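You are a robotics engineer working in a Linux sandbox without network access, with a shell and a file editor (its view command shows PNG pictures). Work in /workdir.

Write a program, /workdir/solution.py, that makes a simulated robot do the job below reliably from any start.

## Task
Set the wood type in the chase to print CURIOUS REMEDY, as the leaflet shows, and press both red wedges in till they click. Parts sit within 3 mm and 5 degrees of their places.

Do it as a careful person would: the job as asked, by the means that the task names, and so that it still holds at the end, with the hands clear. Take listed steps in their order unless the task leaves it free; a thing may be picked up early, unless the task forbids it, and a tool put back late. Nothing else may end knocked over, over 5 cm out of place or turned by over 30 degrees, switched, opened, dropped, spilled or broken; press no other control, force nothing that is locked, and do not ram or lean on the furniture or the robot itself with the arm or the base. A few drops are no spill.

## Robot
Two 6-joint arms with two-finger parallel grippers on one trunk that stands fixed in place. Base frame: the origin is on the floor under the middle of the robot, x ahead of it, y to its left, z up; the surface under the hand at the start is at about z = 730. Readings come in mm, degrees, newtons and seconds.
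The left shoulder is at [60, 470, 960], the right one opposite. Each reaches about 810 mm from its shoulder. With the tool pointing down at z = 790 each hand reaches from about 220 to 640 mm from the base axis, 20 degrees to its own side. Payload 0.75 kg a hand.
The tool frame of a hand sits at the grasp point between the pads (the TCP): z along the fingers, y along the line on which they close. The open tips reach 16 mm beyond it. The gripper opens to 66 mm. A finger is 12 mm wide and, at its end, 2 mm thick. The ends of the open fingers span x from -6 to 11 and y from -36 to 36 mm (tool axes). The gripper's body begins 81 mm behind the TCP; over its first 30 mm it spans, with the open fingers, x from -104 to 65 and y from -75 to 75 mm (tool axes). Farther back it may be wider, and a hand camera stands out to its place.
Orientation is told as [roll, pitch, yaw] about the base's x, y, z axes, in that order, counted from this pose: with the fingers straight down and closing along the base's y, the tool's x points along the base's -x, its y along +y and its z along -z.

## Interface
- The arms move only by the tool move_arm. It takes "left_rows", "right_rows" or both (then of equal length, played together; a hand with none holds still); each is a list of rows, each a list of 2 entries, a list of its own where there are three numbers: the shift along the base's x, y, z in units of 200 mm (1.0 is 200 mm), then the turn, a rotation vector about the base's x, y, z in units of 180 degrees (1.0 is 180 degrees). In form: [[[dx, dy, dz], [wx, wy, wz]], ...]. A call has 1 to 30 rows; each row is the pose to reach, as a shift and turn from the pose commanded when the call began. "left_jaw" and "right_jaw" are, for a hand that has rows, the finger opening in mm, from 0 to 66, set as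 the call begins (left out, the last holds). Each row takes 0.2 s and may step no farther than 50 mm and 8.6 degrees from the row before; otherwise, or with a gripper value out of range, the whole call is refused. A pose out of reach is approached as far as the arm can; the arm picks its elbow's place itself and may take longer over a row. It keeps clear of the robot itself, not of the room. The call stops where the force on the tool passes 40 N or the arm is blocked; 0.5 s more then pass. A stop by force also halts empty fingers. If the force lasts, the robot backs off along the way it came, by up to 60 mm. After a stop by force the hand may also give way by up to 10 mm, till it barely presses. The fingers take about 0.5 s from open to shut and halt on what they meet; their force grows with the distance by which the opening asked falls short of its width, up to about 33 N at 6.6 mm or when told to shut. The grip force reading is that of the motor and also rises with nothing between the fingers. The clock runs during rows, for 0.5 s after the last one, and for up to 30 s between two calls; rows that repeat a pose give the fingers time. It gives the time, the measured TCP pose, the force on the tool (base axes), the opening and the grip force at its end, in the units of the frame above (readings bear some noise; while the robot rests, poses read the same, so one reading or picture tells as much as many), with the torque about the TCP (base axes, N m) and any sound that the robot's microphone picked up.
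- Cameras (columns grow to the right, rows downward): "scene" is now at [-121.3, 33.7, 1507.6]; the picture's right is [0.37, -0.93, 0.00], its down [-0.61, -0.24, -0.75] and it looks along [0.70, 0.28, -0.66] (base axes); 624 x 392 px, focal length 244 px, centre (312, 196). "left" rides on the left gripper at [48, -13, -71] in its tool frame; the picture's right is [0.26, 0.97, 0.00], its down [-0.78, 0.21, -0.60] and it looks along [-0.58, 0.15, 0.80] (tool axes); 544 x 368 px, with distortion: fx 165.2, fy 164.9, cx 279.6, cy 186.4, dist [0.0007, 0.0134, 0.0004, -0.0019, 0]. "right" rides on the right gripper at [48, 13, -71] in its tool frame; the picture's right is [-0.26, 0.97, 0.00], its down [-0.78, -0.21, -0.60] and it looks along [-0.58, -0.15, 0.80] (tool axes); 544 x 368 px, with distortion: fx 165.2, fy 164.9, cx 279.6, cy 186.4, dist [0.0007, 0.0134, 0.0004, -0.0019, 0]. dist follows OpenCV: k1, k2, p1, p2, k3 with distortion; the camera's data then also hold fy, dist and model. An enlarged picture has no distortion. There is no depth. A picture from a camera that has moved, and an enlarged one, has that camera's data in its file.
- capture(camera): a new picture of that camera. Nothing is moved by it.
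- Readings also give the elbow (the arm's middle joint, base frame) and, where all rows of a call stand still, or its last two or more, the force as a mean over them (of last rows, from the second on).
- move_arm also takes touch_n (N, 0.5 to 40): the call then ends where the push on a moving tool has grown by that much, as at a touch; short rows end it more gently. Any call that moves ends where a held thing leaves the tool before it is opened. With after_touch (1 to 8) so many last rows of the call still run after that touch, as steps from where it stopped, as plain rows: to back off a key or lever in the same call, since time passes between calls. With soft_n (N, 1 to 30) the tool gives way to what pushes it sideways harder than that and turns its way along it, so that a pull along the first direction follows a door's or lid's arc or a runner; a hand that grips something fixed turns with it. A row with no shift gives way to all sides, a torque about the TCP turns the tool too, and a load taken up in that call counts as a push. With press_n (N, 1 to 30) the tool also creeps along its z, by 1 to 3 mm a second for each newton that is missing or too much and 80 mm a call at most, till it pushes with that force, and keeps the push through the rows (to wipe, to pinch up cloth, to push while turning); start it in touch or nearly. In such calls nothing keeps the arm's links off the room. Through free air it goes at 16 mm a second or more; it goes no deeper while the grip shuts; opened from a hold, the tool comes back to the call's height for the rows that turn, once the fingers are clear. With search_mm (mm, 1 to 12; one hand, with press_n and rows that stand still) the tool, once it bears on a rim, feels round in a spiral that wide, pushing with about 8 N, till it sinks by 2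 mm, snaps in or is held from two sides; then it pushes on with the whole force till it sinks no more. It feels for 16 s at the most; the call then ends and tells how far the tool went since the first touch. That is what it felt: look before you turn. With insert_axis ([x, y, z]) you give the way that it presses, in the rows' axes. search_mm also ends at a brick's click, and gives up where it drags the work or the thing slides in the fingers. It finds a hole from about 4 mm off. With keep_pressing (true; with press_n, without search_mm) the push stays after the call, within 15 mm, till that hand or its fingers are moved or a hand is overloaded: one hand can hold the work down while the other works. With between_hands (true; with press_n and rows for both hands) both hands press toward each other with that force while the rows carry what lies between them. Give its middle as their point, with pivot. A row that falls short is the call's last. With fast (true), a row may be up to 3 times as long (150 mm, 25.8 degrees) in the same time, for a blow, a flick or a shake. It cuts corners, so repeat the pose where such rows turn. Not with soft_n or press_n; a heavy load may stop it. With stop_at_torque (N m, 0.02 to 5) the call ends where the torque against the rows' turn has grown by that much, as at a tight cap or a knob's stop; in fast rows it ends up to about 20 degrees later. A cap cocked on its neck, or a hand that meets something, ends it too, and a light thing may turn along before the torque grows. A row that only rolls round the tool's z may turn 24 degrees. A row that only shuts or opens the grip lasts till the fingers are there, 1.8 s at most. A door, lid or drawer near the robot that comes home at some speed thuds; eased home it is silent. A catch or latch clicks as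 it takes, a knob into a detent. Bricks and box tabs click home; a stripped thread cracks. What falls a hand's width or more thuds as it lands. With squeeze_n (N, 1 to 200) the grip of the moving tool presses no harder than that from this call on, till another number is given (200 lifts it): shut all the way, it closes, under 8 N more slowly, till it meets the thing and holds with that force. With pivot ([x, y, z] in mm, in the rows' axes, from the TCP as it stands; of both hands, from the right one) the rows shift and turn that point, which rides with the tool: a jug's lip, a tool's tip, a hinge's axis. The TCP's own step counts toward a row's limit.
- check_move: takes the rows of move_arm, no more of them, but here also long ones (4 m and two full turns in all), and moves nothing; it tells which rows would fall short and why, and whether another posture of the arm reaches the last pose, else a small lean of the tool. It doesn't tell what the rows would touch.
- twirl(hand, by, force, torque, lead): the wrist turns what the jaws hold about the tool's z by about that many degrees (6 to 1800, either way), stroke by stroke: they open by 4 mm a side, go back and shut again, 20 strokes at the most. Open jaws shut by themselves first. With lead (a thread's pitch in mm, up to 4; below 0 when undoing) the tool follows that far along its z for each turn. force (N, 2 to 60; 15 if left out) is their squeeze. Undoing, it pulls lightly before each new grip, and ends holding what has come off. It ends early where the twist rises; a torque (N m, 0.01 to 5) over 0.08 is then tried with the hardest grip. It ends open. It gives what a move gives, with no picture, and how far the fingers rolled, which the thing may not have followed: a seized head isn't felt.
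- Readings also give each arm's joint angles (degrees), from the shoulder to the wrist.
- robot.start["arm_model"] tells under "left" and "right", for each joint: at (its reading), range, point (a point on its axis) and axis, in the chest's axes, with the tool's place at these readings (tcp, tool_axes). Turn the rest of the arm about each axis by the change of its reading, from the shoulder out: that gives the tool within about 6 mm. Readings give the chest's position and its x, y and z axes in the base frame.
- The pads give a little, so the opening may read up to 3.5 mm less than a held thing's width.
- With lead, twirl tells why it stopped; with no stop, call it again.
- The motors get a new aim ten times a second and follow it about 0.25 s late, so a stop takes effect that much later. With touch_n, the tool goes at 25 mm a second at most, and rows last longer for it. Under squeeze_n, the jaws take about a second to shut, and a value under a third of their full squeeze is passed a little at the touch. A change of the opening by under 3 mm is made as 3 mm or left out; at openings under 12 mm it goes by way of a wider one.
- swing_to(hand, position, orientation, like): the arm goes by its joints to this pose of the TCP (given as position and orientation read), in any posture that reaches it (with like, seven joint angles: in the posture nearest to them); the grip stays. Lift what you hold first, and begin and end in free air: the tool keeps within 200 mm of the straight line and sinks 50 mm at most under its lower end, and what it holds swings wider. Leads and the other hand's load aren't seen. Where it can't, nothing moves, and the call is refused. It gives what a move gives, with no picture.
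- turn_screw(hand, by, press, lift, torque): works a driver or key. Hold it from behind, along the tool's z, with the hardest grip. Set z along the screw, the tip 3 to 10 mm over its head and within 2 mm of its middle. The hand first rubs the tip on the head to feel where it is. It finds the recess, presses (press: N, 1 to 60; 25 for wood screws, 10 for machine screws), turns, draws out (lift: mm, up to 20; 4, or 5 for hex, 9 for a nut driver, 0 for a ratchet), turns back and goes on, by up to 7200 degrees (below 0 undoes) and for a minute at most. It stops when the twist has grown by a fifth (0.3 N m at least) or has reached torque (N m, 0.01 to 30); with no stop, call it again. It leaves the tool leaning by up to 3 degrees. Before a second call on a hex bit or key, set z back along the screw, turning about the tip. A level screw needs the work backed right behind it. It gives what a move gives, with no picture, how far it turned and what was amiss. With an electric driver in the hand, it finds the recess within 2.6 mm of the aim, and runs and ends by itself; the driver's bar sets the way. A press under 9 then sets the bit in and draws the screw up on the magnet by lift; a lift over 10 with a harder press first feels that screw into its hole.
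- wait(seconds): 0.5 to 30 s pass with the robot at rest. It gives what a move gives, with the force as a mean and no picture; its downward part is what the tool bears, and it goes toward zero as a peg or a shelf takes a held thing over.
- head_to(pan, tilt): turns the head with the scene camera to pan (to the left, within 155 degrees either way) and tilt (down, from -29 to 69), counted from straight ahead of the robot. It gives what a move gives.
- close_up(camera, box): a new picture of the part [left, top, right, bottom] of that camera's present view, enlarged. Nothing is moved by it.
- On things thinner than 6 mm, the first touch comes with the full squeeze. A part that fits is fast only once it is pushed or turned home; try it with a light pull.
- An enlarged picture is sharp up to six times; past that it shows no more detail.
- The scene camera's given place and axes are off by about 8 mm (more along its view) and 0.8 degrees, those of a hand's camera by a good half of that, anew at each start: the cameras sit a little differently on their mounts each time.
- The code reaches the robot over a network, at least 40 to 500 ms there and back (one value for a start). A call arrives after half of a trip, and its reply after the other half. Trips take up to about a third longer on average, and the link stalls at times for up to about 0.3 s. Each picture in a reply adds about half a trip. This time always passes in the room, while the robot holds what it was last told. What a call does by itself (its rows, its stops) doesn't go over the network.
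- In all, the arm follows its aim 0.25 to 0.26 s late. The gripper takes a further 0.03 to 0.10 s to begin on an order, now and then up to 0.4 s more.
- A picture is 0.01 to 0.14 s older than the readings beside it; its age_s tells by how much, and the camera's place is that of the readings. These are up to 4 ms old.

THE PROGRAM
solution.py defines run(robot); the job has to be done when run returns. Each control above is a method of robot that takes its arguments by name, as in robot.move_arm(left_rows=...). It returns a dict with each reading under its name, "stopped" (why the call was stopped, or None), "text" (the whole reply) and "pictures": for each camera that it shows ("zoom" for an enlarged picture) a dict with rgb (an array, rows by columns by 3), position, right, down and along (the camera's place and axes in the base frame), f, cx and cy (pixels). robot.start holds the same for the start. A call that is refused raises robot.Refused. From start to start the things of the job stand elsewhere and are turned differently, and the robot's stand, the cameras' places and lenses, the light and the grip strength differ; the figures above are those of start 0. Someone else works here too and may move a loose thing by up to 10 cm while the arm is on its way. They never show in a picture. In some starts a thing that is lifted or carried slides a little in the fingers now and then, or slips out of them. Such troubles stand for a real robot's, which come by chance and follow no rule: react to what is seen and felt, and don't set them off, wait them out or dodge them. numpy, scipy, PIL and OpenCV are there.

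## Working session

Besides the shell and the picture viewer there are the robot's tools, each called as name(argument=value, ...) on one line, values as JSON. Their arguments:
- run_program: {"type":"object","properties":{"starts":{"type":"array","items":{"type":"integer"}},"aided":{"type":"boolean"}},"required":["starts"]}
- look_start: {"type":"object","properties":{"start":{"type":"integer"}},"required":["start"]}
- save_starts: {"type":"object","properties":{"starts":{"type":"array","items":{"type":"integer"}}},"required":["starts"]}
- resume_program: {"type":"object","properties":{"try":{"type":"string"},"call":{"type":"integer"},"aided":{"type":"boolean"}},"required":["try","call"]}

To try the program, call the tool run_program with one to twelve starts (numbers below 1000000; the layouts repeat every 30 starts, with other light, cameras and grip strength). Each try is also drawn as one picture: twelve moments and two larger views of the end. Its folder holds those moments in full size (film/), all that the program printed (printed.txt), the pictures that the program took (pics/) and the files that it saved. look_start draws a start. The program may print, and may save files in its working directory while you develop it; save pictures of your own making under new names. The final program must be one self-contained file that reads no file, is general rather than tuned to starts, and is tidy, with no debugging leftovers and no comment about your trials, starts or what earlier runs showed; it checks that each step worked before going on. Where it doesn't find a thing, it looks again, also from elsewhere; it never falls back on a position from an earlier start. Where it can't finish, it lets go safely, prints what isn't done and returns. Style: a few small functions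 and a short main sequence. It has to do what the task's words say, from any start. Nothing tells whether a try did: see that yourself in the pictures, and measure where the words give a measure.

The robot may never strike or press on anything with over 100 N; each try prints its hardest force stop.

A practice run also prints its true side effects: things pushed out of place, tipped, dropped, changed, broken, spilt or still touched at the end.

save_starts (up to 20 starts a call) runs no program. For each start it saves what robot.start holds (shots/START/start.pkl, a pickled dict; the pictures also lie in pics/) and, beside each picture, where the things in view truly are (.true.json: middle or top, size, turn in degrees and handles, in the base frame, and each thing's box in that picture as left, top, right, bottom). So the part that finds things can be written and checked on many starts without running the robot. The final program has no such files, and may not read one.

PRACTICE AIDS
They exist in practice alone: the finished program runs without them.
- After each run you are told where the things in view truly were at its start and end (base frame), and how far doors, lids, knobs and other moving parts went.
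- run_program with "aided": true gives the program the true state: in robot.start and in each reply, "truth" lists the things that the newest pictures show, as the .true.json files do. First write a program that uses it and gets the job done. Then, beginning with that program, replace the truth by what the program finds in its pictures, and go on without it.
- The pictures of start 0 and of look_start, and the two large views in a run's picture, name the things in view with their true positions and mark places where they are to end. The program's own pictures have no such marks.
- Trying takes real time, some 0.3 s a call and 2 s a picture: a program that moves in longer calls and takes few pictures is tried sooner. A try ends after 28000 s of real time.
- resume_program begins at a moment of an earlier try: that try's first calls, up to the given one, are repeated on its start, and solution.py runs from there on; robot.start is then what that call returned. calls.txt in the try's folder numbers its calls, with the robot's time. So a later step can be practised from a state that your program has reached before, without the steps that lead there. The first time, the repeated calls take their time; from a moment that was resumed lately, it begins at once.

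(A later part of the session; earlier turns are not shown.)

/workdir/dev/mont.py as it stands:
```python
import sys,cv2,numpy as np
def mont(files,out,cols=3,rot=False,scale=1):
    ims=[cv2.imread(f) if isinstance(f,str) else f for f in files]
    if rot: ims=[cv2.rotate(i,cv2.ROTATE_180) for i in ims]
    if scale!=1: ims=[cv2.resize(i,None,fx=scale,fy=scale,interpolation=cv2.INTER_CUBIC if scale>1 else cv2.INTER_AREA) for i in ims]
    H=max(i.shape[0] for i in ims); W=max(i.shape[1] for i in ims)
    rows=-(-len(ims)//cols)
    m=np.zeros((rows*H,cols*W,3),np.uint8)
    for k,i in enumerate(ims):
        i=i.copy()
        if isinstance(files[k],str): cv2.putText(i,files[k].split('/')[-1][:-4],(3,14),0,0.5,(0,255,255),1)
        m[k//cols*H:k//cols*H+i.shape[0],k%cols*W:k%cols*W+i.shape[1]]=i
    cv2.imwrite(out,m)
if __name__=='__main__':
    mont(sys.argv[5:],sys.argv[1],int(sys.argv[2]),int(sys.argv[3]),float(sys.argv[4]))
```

View /tmp/m.png

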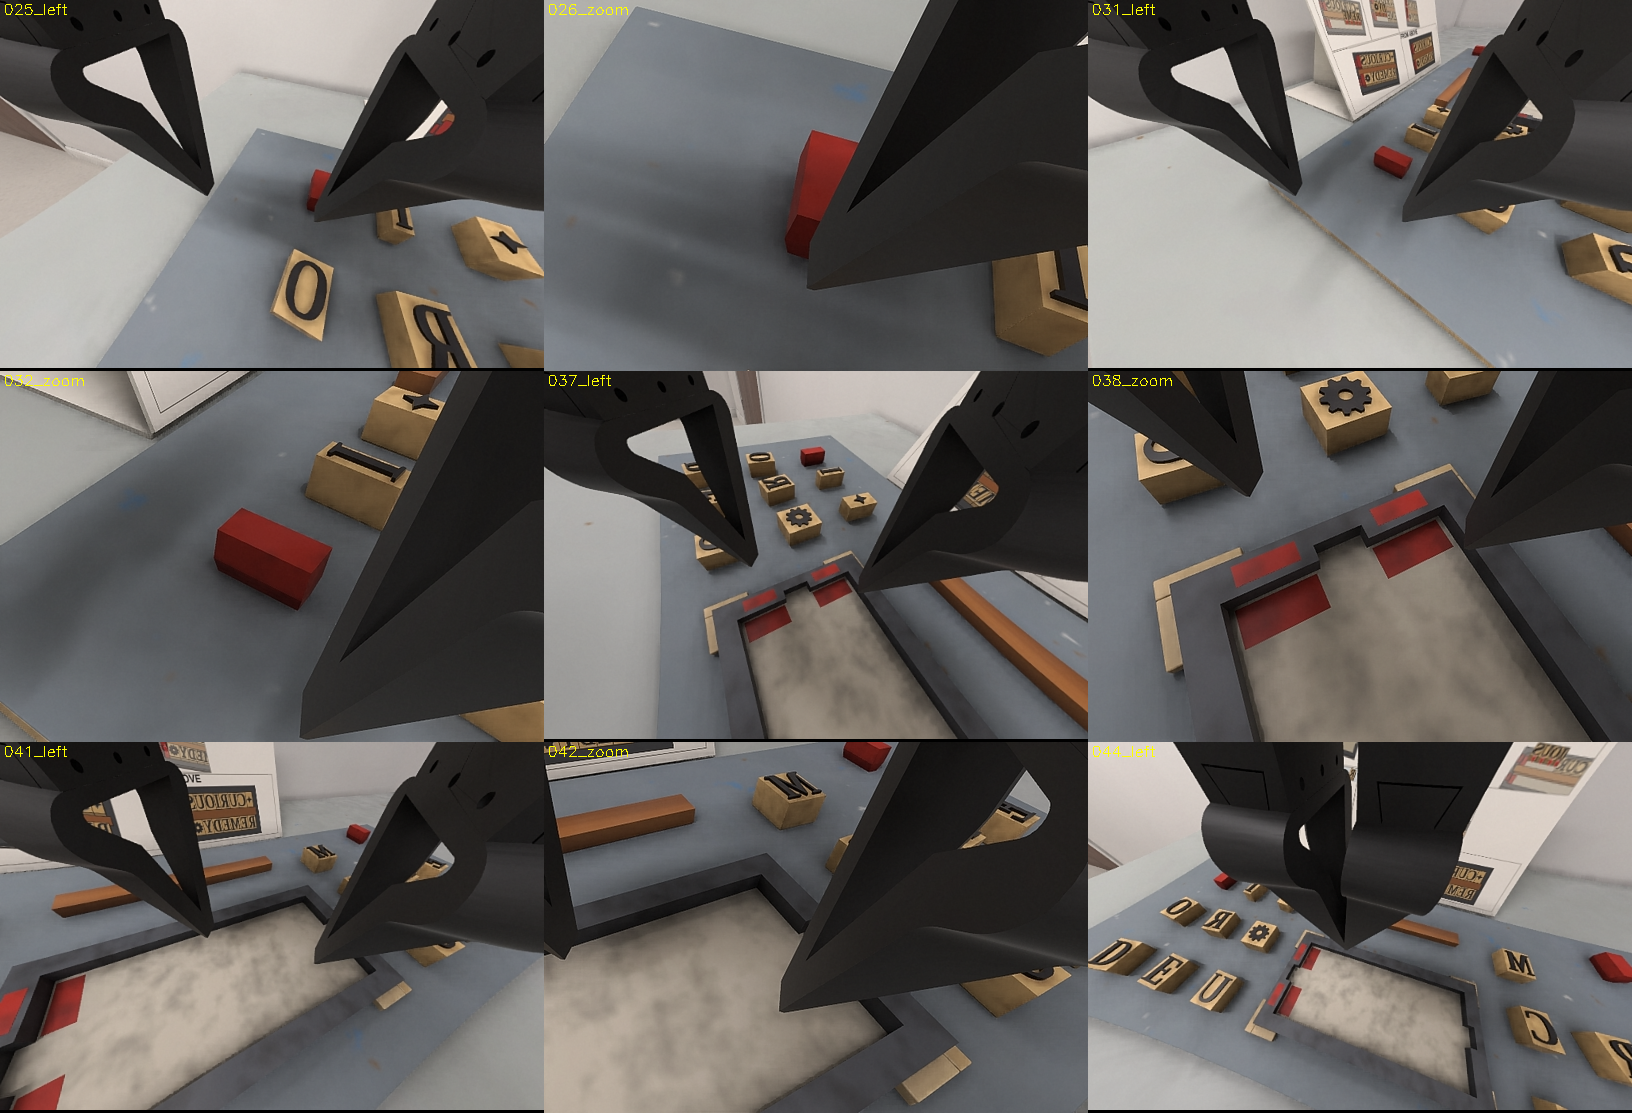

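```bash
cd /workdir; cat > dev/kin0.py <<'EOF'
import numpy as np
from scipy.spatial.transform import Rotation as Rot
R0 = np.diag([-1.0, 1.0, -1.0])
def rot_of(rpy): return Rot.from_euler('xyz', rpy, degrees=True).as_matrix() @ R0
def Ry(a): return Rot.from_euler('y',a,degrees=True).as_matrix()
def Rz(a): return Rot.from_euler('z',a,degrees=True).as_matrix()
def Rx(a): return Rot.from_euler('x',a,degrees=True).as_matrix()
J6=[0,1,3,4,5,6]
class Kin:
    def __init__(s, start, side):
        m=start['arm_model'][side]; c=np.array(start['chest position'])
        s.q0=np.radians(np.array(m['at'])[J6]); s.pt=np.array(m['point'])[J6]+c
        s.ax=np.array(m['axis'])[J6]; s.ax/=np.linalg.norm(s.ax,axis=1)[:,None]
        s.p0=np.array(m['tcp'])+c; s.R0=Rot.from_matrix(np.array(m['tool_axes']).T).as_matrix()
        s.lim=np.radians(np.array(m['range'])[J6])
    def fk(s,q,jac=False):
        R=np.eye(3); t=np.zeros(3); A=[];P=[]
        Rs=Rot.from_rotvec(s.ax*(q-s.q0)[:,None]).as_matrix()
        for i in range(6):
            A.append(R@s.ax[i]); P.append(R@s.pt[i]+t)
            t=t+R@(s.pt[i]-Rs[i]@s.pt[i]); R=R@Rs[i]
        p=R@s.p0+t; R=R@s.R0
        if not jac: return p,R
        A=np.array(A);P=np.array(P)
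        return p,R,np.vstack([np.cross(A,p-P).T,A.T])
    def ik(s,p,R,q):
        q=np.array(q,float)
        for it in range(60):
            pp,RR,J=s.fk(q,True)
            e=np.r_[p-pp,200*Rot.from_matrix(R@RR.T).as_rotvec()]; J[3:]*=200
            if np.linalg.norm(e)<1e-3: break
            dq=np.linalg.solve(J.T@J+4*np.eye(6),J.T@e)
            q=np.clip(q+dq*min(1,0.4/np.abs(dq).max()),s.lim[:,0],s.lim[:,1])
        return q,np.linalg.norm(e)
EOF
python3 - <<'EOF'
import sys; sys.path.insert(0,'/workdir/dev')
from kin0 import *
import pickle
np.set_printoptions(precision=2,suppress=True,linewidth=160)
st=pickle.load(open('/workdir/shots/0/start.pkl','rb'))
K=Kin(st,'left')
print('links',np.linalg.norm(K.pt[2]-K.pt[1]),np.linalg.norm(K.pt[4]-K.pt[2]),np.linalg.norm(K.p0-K.pt[4]))
print(K.fk(np.radians([39.1, 21.3, 95.9, -21.9, 45.4, 52.1]))[0], [478.1, 198.3, 899.5])
print(K.fk(np.radians([28.3, 33.3, 73.8, 0.0, 73.7, 28.2]))[0], [498.9, 233.7, 890.3])
for p,R in [([580,195,900],Ry(-25)),([590,90,900],Ry(-25)),([600,110,860],Ry(-10)),([528,105,770],Rz(90)),([528,105,770],Rx(-15)@Rz(90)),([528,105,770],Rx(-15)@Rz(-90)),([528,105,820],Rx(-15)@Rz(-90))]:
    q,e=K.ik(np.array(p),R@R0,K.q0); print(p,np.degrees(q),e)
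for s in [0,1,2,3,4]:
    st=pickle.load(open(f'/workdir/shots/{s}/start.pkl','rb'))
    for c in ['left','right']:
        pic=st['pictures'][c]; R=rot_of(st[c+'_orientation'])
        print(s,c,R.T@(pic['position']-st[c+'_position']),R.T@pic['right'],R.T@pic['along'],pic['cx'],pic['cy'],pic['dist'])
import cv2
ims=[pickle.load(open(f'/workdir/shots/{s}/start.pkl','rb'))['pictures']['left']['rgb'][150:260,180:380,::-1] for s in range(12)]
from mont import mont
mont(ims,'/tmp/m.png',4,False,2)
EOF
```

```text
links 305.8810389677661 300.03268155319347 199.82685004773504
[478.34 198.5  899.36] [478.1, 198.3, 899.5]
[499.04 233.69 890.18] [498.9, 233.7, 890.3]
[580, 195, 900] [ 32.27  36.7   69.55 -16.3   53.4   39.63] 1.1714594566950737e-05
[590, 90, 900] [ 40.46  57.9   29.81 -16.6   73.47  42.51] 0.00028822208021132
[600, 110, 860] [35.47 70.    2.   -5.57 95.22 34.5 ] 32.3753208878542
[528, 105, 770] [ 37.95  66.3   34.53   0.03  79.14 127.9 ] 0.0006204051162708599
[528, 105, 770] [ 33.8   57.02  54.6   14.32  60.66 117.55] 5.250483935160625e-05
[528, 105, 770] [ 33.82  57.05  54.52  14.22  60.74 -62.37] 2.840669626367401e-06
[528, 105, 820] [ 33.82  52.62  53.23  13.53  66.3  -60.84] 1.105082772952779e-06
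0 left [ 48.27 -12.86 -71.05] [ 0.26  0.97 -0.  ] [-0.58  0.15  0.8 ] 279.6 186.4 [ 0.    0.01  0.   -0.    0.  ]
0 right [ 47.87  12.61 -70.44] [-0.26  0.97 -0.  ] [-0.58 -0.15  0.8 ] 279.6 186.4 [ 0.    0.01  0.   -0.    0.  ]
1 left [ 49.59 -13.46 -70.1 ] [ 0.26  0.97 -0.  ] [-0.57  0.15  0.8 ] 279.6 186.4 [ 0.    0.01  0.   -0.    0.  ]
1 right [ 47.59  12.8  -70.37] [-0.26  0.97 -0.  ] [-0.57 -0.15  0.8 ] 279.6 186.4 [ 0.    0.01  0.   -0.    0.  ]
2 left [ 48.4  -12.97 -71.29] [0.26 0.97 0.  ] [-0.58  0.15  0.8 ] 279.6 186.4 [ 0.    0.01  0.   -0.    0.  ]
2 right [ 47.39  12.51 -70.17] [-0.26  0.97  0.  ] [-0.58 -0.15  0.8 ] 279.6 186.4 [ 0.    0.01  0.   -0.    0.  ]
3 left [ 48.45 -12.79 -71.59] [0.26 0.97 0.  ] [-0.58  0.15  0.8 ] 279.6 186.4 [ 0.    0.01  0.   -0.    0.  ]
3 right [ 47.79  12.53 -70.04] [-0.25  0.97  0.  ] [-0.58 -0.15  0.8 ] 279.6 186.4 [ 0.    0.01  0.   -0.    0.  ]
4 left [ 48.03 -12.32 -71.45] [ 0.26  0.97 -0.  ] [-0.58  0.15  0.8 ] 279.6 186.4 [ 0.    0.01  0.   -0.    0.  ]
4 right [ 48.47  12.49 -70.36] [-0.26  0.97 -0.  ] [-0.58 -0.15  0.8 ] 279.6 186.4 [ 0.    0.01  0.   -0.    0.  ]
```

View /tmp/m.png

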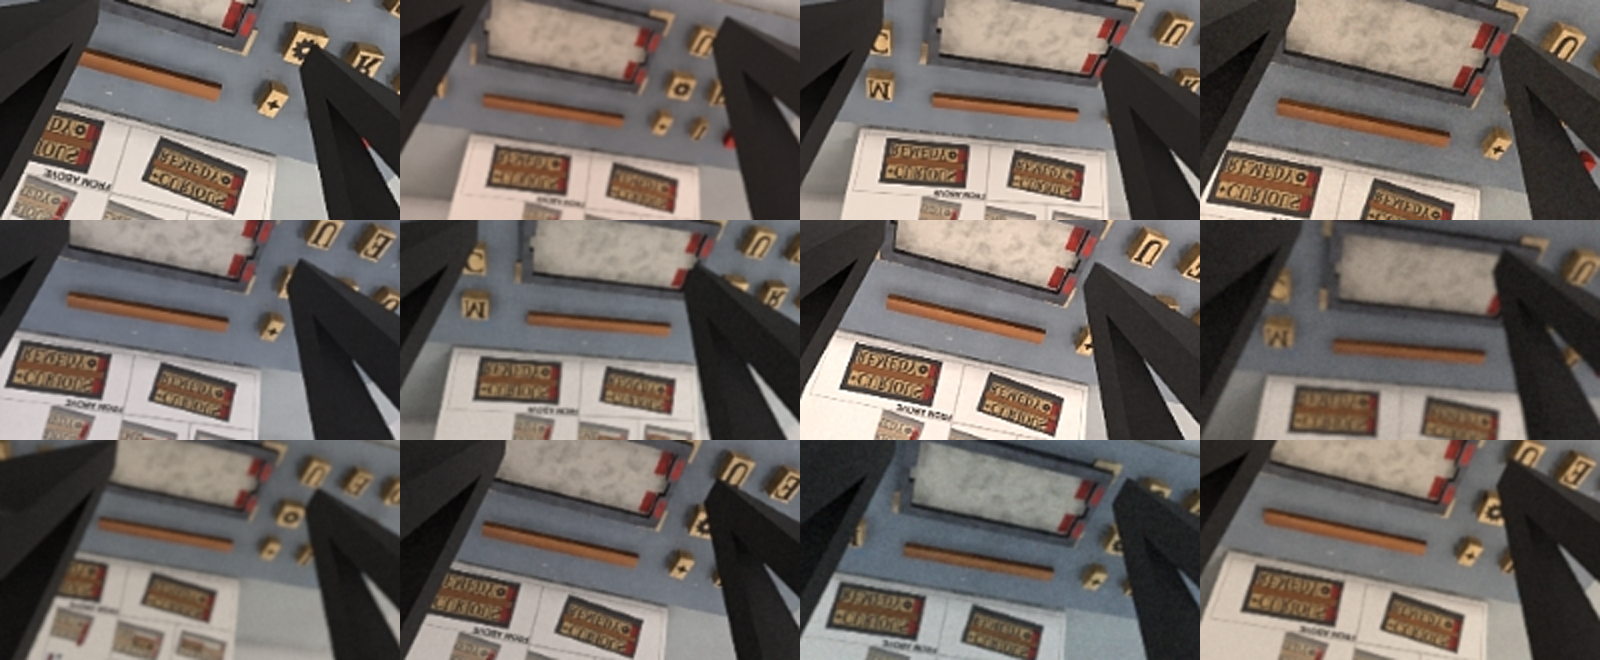

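```bash
cd /workdir; cat dev/kin0.py > dev/base.py; cat >> dev/base.py <<'EOF'
import cv2, pickle, time
LOG=[]
class Logged:
    def __init__(s, robot): s.robot=robot; s.start=robot.start; s.Refused=robot.Refused; LOG.append(('start',{},robot.start))
    def __getattr__(s, name):
        def f(**kw):
            r=getattr(s.robot,name)(**kw); LOG.append((name,kw,r)); return r
        return f
def dump(): pickle.dump(LOG,open('log.pkl','wb'))
class Arm:
    def __init__(s, robot, side):
        s.robot, s.side = robot, side
        s.r = robot.start; s.K=Kin(robot.start,side)
        s.cp = np.array(s.r[side+'_position'], float); s.cR = rot_of(s.r[side+'_orientation'])
    @property
    def p(s): return np.array(s.r[s.side+'_position'], float)
    @property
    def R(s): return rot_of(s.r[s.side+'_orientation'])
    @property
    def q(s): return np.radians(np.array(s.r[s.side+'_joint angles'])[J6])
    def go(s, p, R=None, jaw=None, step=40, hold=1, **kw):
        p = np.array(p, float); R = s.cR if R is None else R
        q,e=s.K.ik(p,R,s.q)
        if e>0.5: print('UNREACHABLE',p,e); return s.r
        d = p - s.cp; w = Rot.from_matrix(R @ s.cR.T).as_rotvec(degrees=True)
        n = int(max(1, np.ceil(np.linalg.norm(d)/step), np.ceil(np.linalg.norm(w)/8)))
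        rows = [[list(d*k/n/200), list(w*k/n/180)] for k in range(1, n+1)]
        rows += [rows[-1]]*hold
        a = {s.side+'_rows': rows}
        if jaw is not None: a[s.side+'_jaw'] = jaw
        s.r = s.robot.move_arm(**a, **kw)
        s.cp, s.cR = p, R
        s.r['cmd']=(s.side,p,R)
        if s.r['stopped']: print('stopped',s.r['stopped'])
        return s.r
def proj(pic, P):
    d = np.array(P, float)-pic['position']
    return np.array([pic['cx']+pic['f']*d@pic['right']/(d@pic['along']), pic['cy']+pic['f']*d@pic['down']/(d@pic['along'])])
def zoom_at(robot, cam, pic, P, z):
    c = proj(pic,P); H,W = pic['rgb'].shape[:2]
    w,h = W/z/2, H/z/2
    c = np.clip(c,[w,h],[W-w,H-h])
    return robot.close_up(camera=cam, box=[int(round(v)) for v in (c[0]-w,c[1]-h,c[0]+w,c[1]+h)])
EOF
cat dev/base.py > solution.py; cat >> solution.py <<'EOF'
def run(robot):
    robot=Logged(robot)
    L = Arm(robot,'left'); Rr = Arm(robot,'right')
    Rr.go([250,-350,1000],R0)
    L.go([300,450,1000],R0)
    robot.head_to(pan=14, tilt=48)
    pic = robot.capture(camera='scene')['pictures']['scene']
    zoom_at(robot,'scene',pic,[520,190,745],2.4)
    for P in ([500,195,745],[520,430,760],[520,-50,760]): zoom_at(robot,'scene',pic,P,6)
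    def shot(A,p,R,zs=()):
        A.go(p,R@R0,hold=3)
        pic=robot.capture(camera=A.side)['pictures'][A.side]
        for P,z in zs: zoom_at(robot,A.side,pic,P,z)
    # top-down views of the glyphs and chase
    for x,y in [(450,497),(450,431),(450,365),(528,365),(528,431),(528,497)]:
        shot(L,[x+44,y+10,815],np.eye(3),[([x,y,764],3)])
    for x,y in [(606,497),(606,431),(606,365)]:
        shot(L,[x-10,y+44,815],Rz(90),[([x,y,764],3)])
    shot(L,[520,300,830],Rz(90),[([500,290,745],2)])
    shot(L,[500,200,830],Rz(90),[([500,200,745],1.4)])
    shot(L,[500,140,810],Rx(-15)@Rz(90),[([500,100,745],2)])
    shot(L,[530,200,900],Rz(0),[([500,200,745],1.8)])
    shot(L,[530,280,810],Rz(0),[([500,290,745],2)])
    shot(L,[530,130,810],Rx(-15),[([500,100,745],2)])
    shot(L,[500,130,810],Rx(-15)@Rz(-90),[([500,100,745],2)])
    shot(L,[500,220,830],Rx(-15)@Rz(-90),[([500,200,745],1.5)])
    shot(L,[500,280,810],Rz(-90),[([500,300,745],2)])
    shot(L,[500,15,830],Rx(-25)@Ry(-15),[([450,15,764],3),([528,15,764],3)])
    shot(L,[580,40,830],Rx(-30)@Ry(-30),[([606,15,764],3)])
    L.go([400,300,950],R0)
    for x,y in [(450,-117),(450,-51)]:
        shot(Rr,[x+44,y-10,815],Ry(-10)@Rx(10),[([x,y,764],3)])
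    shot(Rr,[540,-117,830],Ry(-15)@Rx(10),[([528,-117,764],3),([528,-51,764],3),([606,-117,764],4)])
    Rr.go([250,-350,1000],R0)
    # fingers against the chase floor
    L.go([450,195,800],Ry(-10)@R0)
    for j in (66,50,36,20,0):
        L.go([450,195,800],jaw=j,hold=4)
        robot.capture(camera='left')
        robot.close_up(camera='left',box=[170,110,370,245])
    dump()
EOF
```

```text
(no output)
```

run_program(starts=[0], aided=true)

```text
start 0: the program ran to its end; ended at 85 s after 98 calls; force stops 0; side effects: none; picture: runs/006_start0/film.png
truly, at the start (base frame, mm): spacing bar middle [625.0, 195.0, 747.0], turned -89.0 degrees; star type block middle [606.0, 365.0, 753.0], turned 85.0 degrees; letter c block middle [528.0, 15.0, 753.0], turned -88.0 degrees; letter u block middle [450.0, 15.0, 753.0], turned -92.0 degrees; letter r block middle [528.0, -51.0, 753.0], turned -83.0 degrees; letter i block middle [606.0, 431.0, 753.0], turned -94.0 degrees; letter o block middle [528.0, 497.0, 753.0], turned -97.0 degrees; letter u block middle [450.0, 365.0, 753.0], turned -92.0 degrees; letter s block middle [450.0, -51.0, 753.0], turned 97.0 degrees; letter r block middle [528.0, 431.0, 753.0], turned -84.0 degrees; letter e block middle [450.0, 431.0, 753.0], turned 85.0 degrees; letter m block middle [606.0, 15.0, 753.0], turned -91.0 degrees; letter e block middle [528.0, -117.0, 753.0], turned -83.0 degrees; letter d block middle [450.0, 497.0, 753.0], turned 96.0 degrees; letter y block middle [450.0, -117.0, 753.0], turned -88.0 degrees; cog type block middle [528.0, 365.0, 753.0], turned -88.0 degrees
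truly, at the end (base frame, mm): spacing bar middle [625.0, 195.0, 747.0], turned -89.0 degrees; star type block middle [606.0, 365.0, 753.0], turned 85.0 degrees; letter c block middle [528.0, 15.0, 753.0], turned -88.0 degrees; letter u block middle [450.0, 15.0, 753.0], turned -92.0 degrees; letter r block middle [528.0, -51.0, 753.0], turned -83.0 degrees; letter i block middle [606.0, 431.0, 753.0], turned -94.0 degrees; letter o block middle [528.0, 497.0, 753.0], turned -97.0 degrees; letter u block middle [450.0, 365.0, 753.0], turned -92.0 degrees; letter s block middle [450.0, -51.0, 753.0], turned 97.0 degrees; letter r block middle [528.0, 431.0, 753.0], turned -84.0 degrees; letter e block middle [450.0, 431.0, 753.0], turned 85.0 degrees; letter m block middle [606.0, 15.0, 753.0], turned -91.0 degrees; letter e block middle [528.0, -117.0, 753.0], turned -83.0 degrees; letter d block middle [450.0, 497.0, 753.0], turned 96.0 degrees; letter y block middle [450.0, -117.0, 753.0], turned -88.0 degrees; cog type block middle [528.0, 365.0, 753.0], turned -88.0 degrees
```

```bash
cd /workdir/runs/006_start0; ls -la . ; python3 - <<'EOF'
import sys; sys.path.insert(0,'/workdir/dev')
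import pickle,cv2,numpy as np
from mont import mont
LOG=pickle.load(open('log.pkl','rb'))
ims=[]
for i,(n,kw,r) in enumerate(LOG):
    if n=='close_up':
        im=r['pictures']['zoom']['rgb'][:,:,::-1].copy()
        if kw['camera']!='scene': im=cv2.rotate(im,cv2.ROTATE_180)
        cv2.putText(im,str(i),(3,14),0,0.5,(0,255,255),1); ims.append(im)
print(len(ims))
mont(ims[4:16],'/tmp/m.png',4,False,0.8)
mont(ims[16:28],'/tmp/m2.png',4,False,0.8)
mont(ims[28:]+ims[:1],'/tmp/m3.png',4,False,0.8)
EOF
```

```text
total 41836
drwxr-xr-x 4 agent agent     4096 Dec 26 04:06 .
drwxr-xr-x 6 agent agent     4096 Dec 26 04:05 ..
-rw-r--r-- 1 agent agent     1812 Jan  1  1970 calls.txt
drwxr-xr-x 2 agent agent     4096 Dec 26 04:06 film
-rw-r--r-- 1 agent agent  1248798 Jan  1  1970 film.png
-rw-r--r-- 1 agent agent 41560946 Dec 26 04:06 log.pkl
drwxr-xr-x 2 agent agent     4096 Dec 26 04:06 pics
-rw-r--r-- 1 agent agent        0 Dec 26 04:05 printed.txt
-rw-r--r-- 1 agent agent     5637 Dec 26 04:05 solution.py
35
```

View /tmp/m.png

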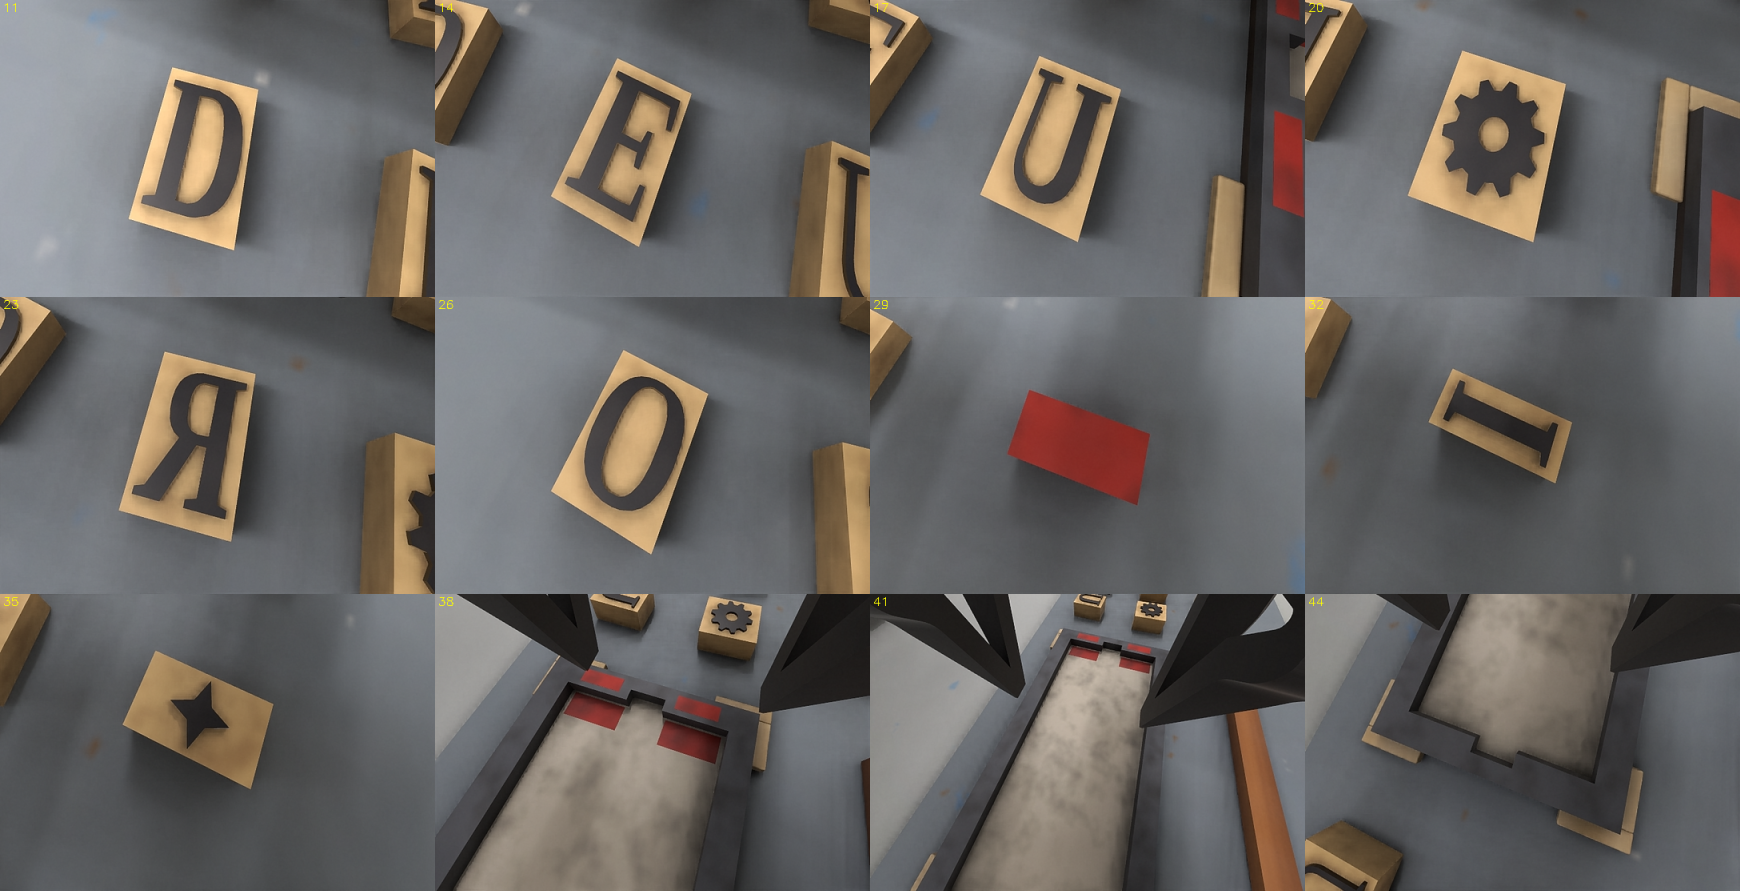

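View /tmp/m2.png

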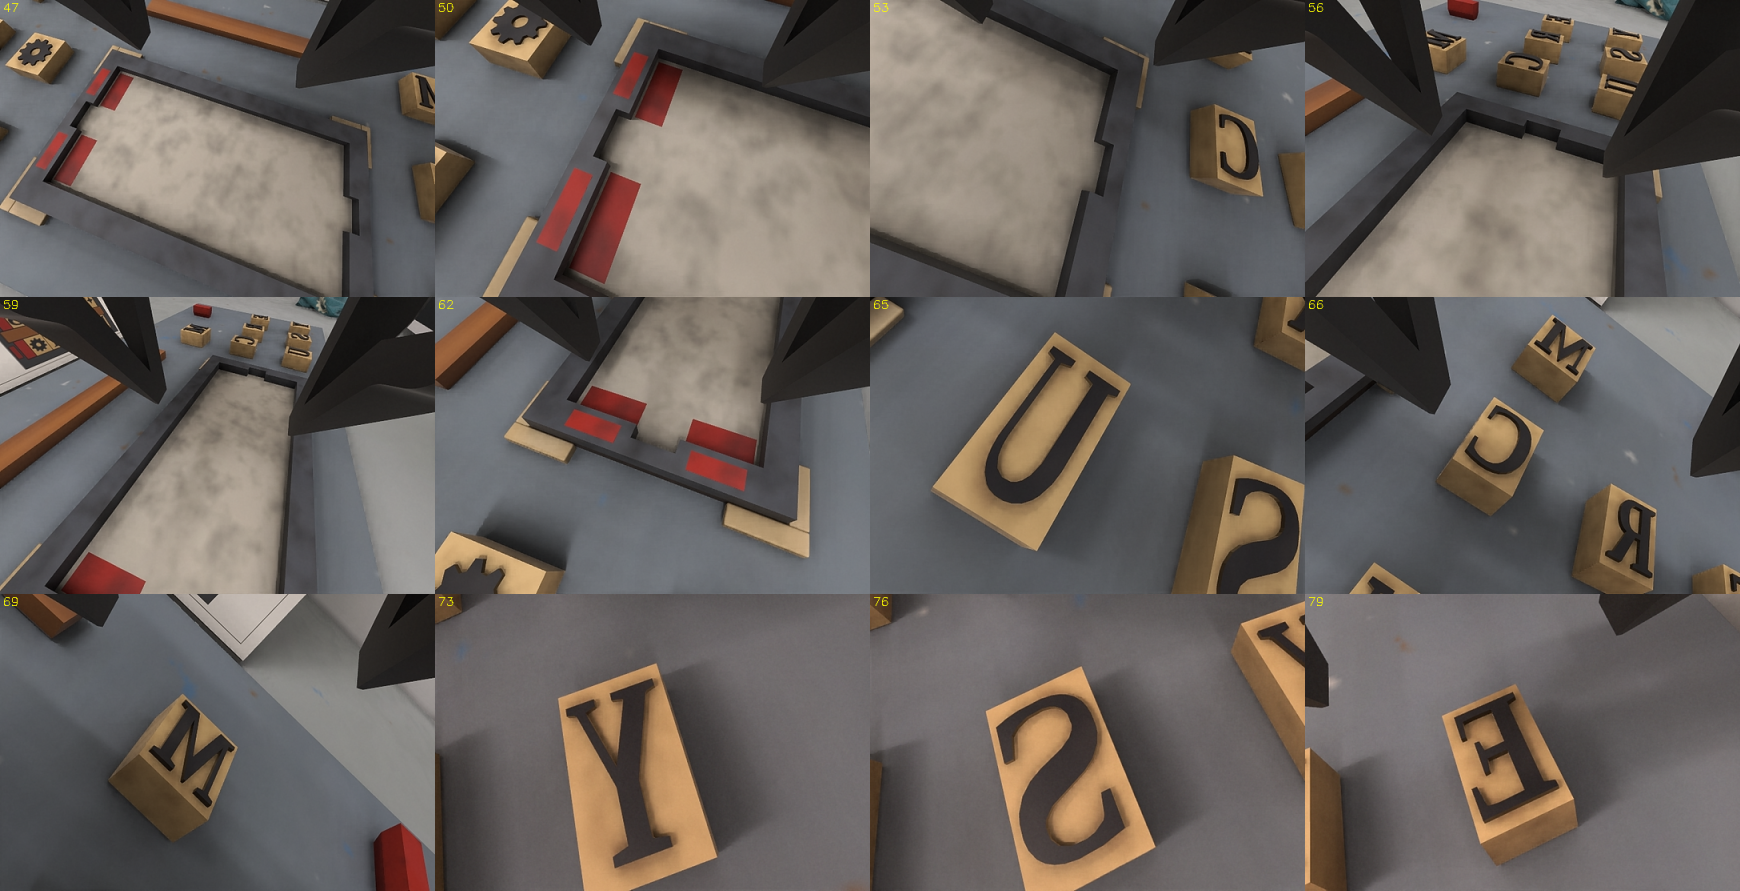

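View /tmp/m3.png

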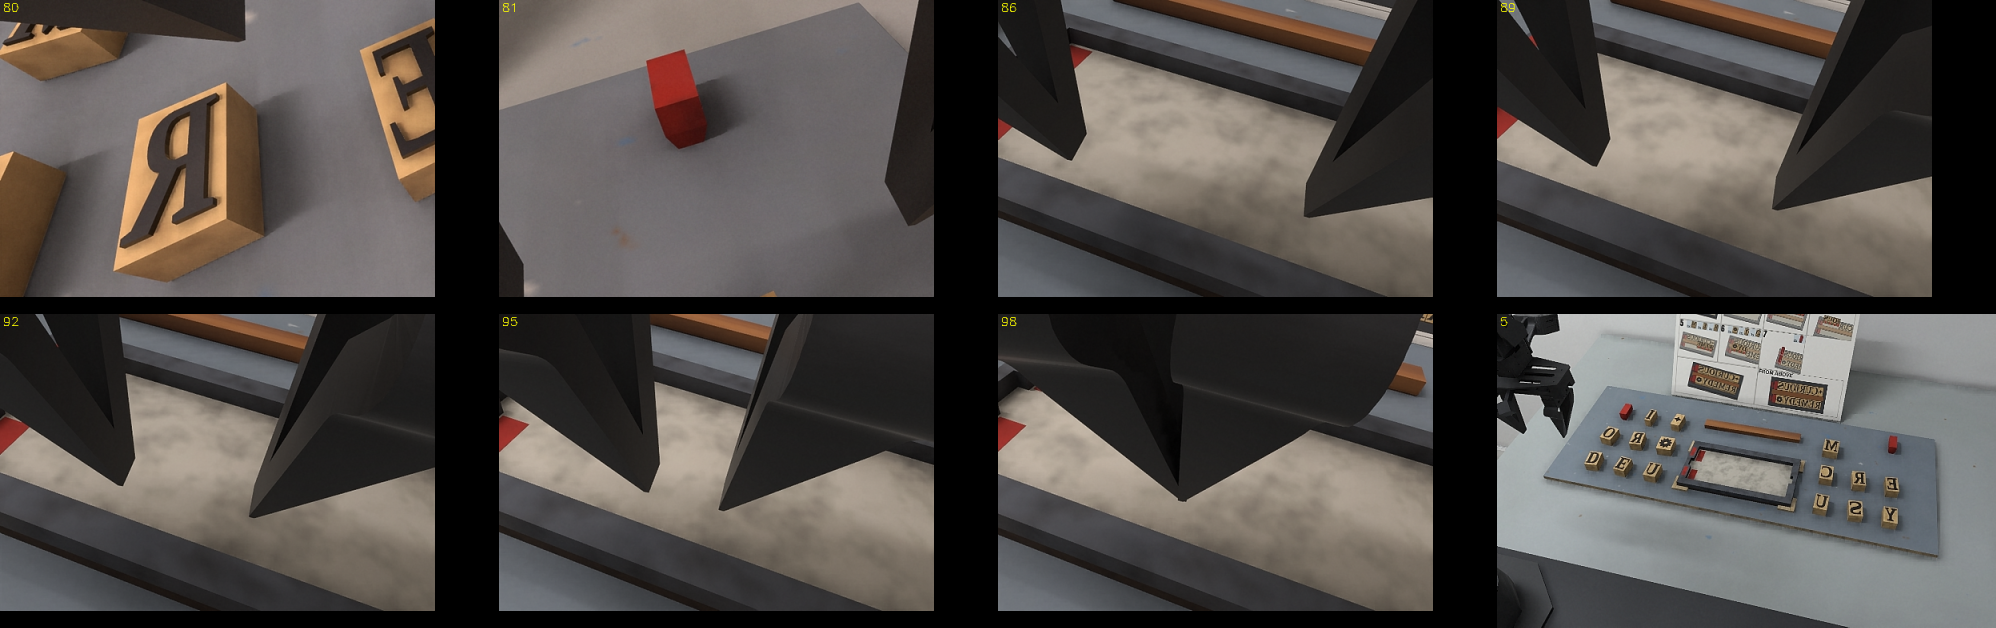

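```bash
cd /workdir; cat > dev/rect.py <<'EOF'
import numpy as np,cv2
def rectify(pic,z,x0,x1,y0,y1,res):
    xs=np.arange(x1,x0,-res); ys=np.arange(y1,y0,-res)
    X,Y=np.meshgrid(xs,ys,indexing='ij')
    d=np.stack([X,Y,np.full_like(X,z)],-1)-pic['position']
    a=d@pic['along']
    return cv2.remap(pic['rgb'],(pic['cx']+pic['f']*(d@pic['right'])/a).astype('f4'),(pic['cy']+pic['f']*(d@pic['down'])/a).astype('f4'),cv2.INTER_CUBIC)
EOF
python3 - <<'EOF'
import sys; sys.path.insert(0,'/workdir/dev')
import pickle,cv2,numpy as np
from rect import *
LOG=pickle.load(open('runs/006_start0/log.pkl','rb'))
im=rectify(LOG[6][2]['pictures']['zoom'],754.,400,680,0,400,0.25)[:,:,::-1].copy()
for x in range(400,681,20):
    v=int((680-x)*4); cv2.line(im,(0,v),(12,v),(0,255,255),1); cv2.putText(im,str(x),(14,v+4),0,0.4,(0,255,255),1)
for y in range(0,401,20):
    u=int((400-y)*4); cv2.line(im,(u,0),(u,12),(0,255,255),1); cv2.putText(im,str(y),(u-10,24),0,0.4,(0,255,255),1)
cv2.imwrite('/tmp/m.png',im)
for i in (5,6,11,38,86): print(LOG[i][1],{k:(v if k!='rgb' else v.shape) for k,v in LOG[i][2]['pictures']['zoom'].items() if k in('f','cx','cy','rgb')}, LOG[i][2]['text'][-300:])
print([k for k in LOG[11][2].keys()])
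EOF
```

```text
{'camera': 'scene', 'box': [180, 116, 440, 280]} {'f': 583.2, 'cx': 316.8, 'cy': 191.2, 'rgb': (392, 624, 3)} 2.39 times; it has an f, cx and cy of its own
{'camera': 'scene', 'box': [256, 169, 360, 234]} {'f': 1464.0, 'cx': 336.0, 'cy': 163.0, 'rgb': (392, 624, 3)} 6.00 times; it has an f, cx and cy of its own
{'camera': 'left', 'box': [189, 20, 370, 143]} {'f': 497.4, 'cx': 271.2, 'cy': 498.5, 'rgb': (371, 544, 3)} 3.01 times; it has an f, cx and cy of its own
{'camera': 'left', 'box': [160, 35, 432, 219]} {'f': 332.7, 'cx': 238.8, 'cy': 304.1, 'rgb': (371, 544, 3)} 2.01 times; it has an f, cx and cy of its own
{'camera': 'left', 'box': [170, 110, 370, 245]} {'f': 450.5, 'cx': 296.9, 'cy': 209.8, 'rgb': (371, 544, 3)} 2.73 times; it has an f, cx and cy of its own
['stopped', 'text', '3.01 times; it has an f, cx and cy of its own', 'truth', 'pictures']
```

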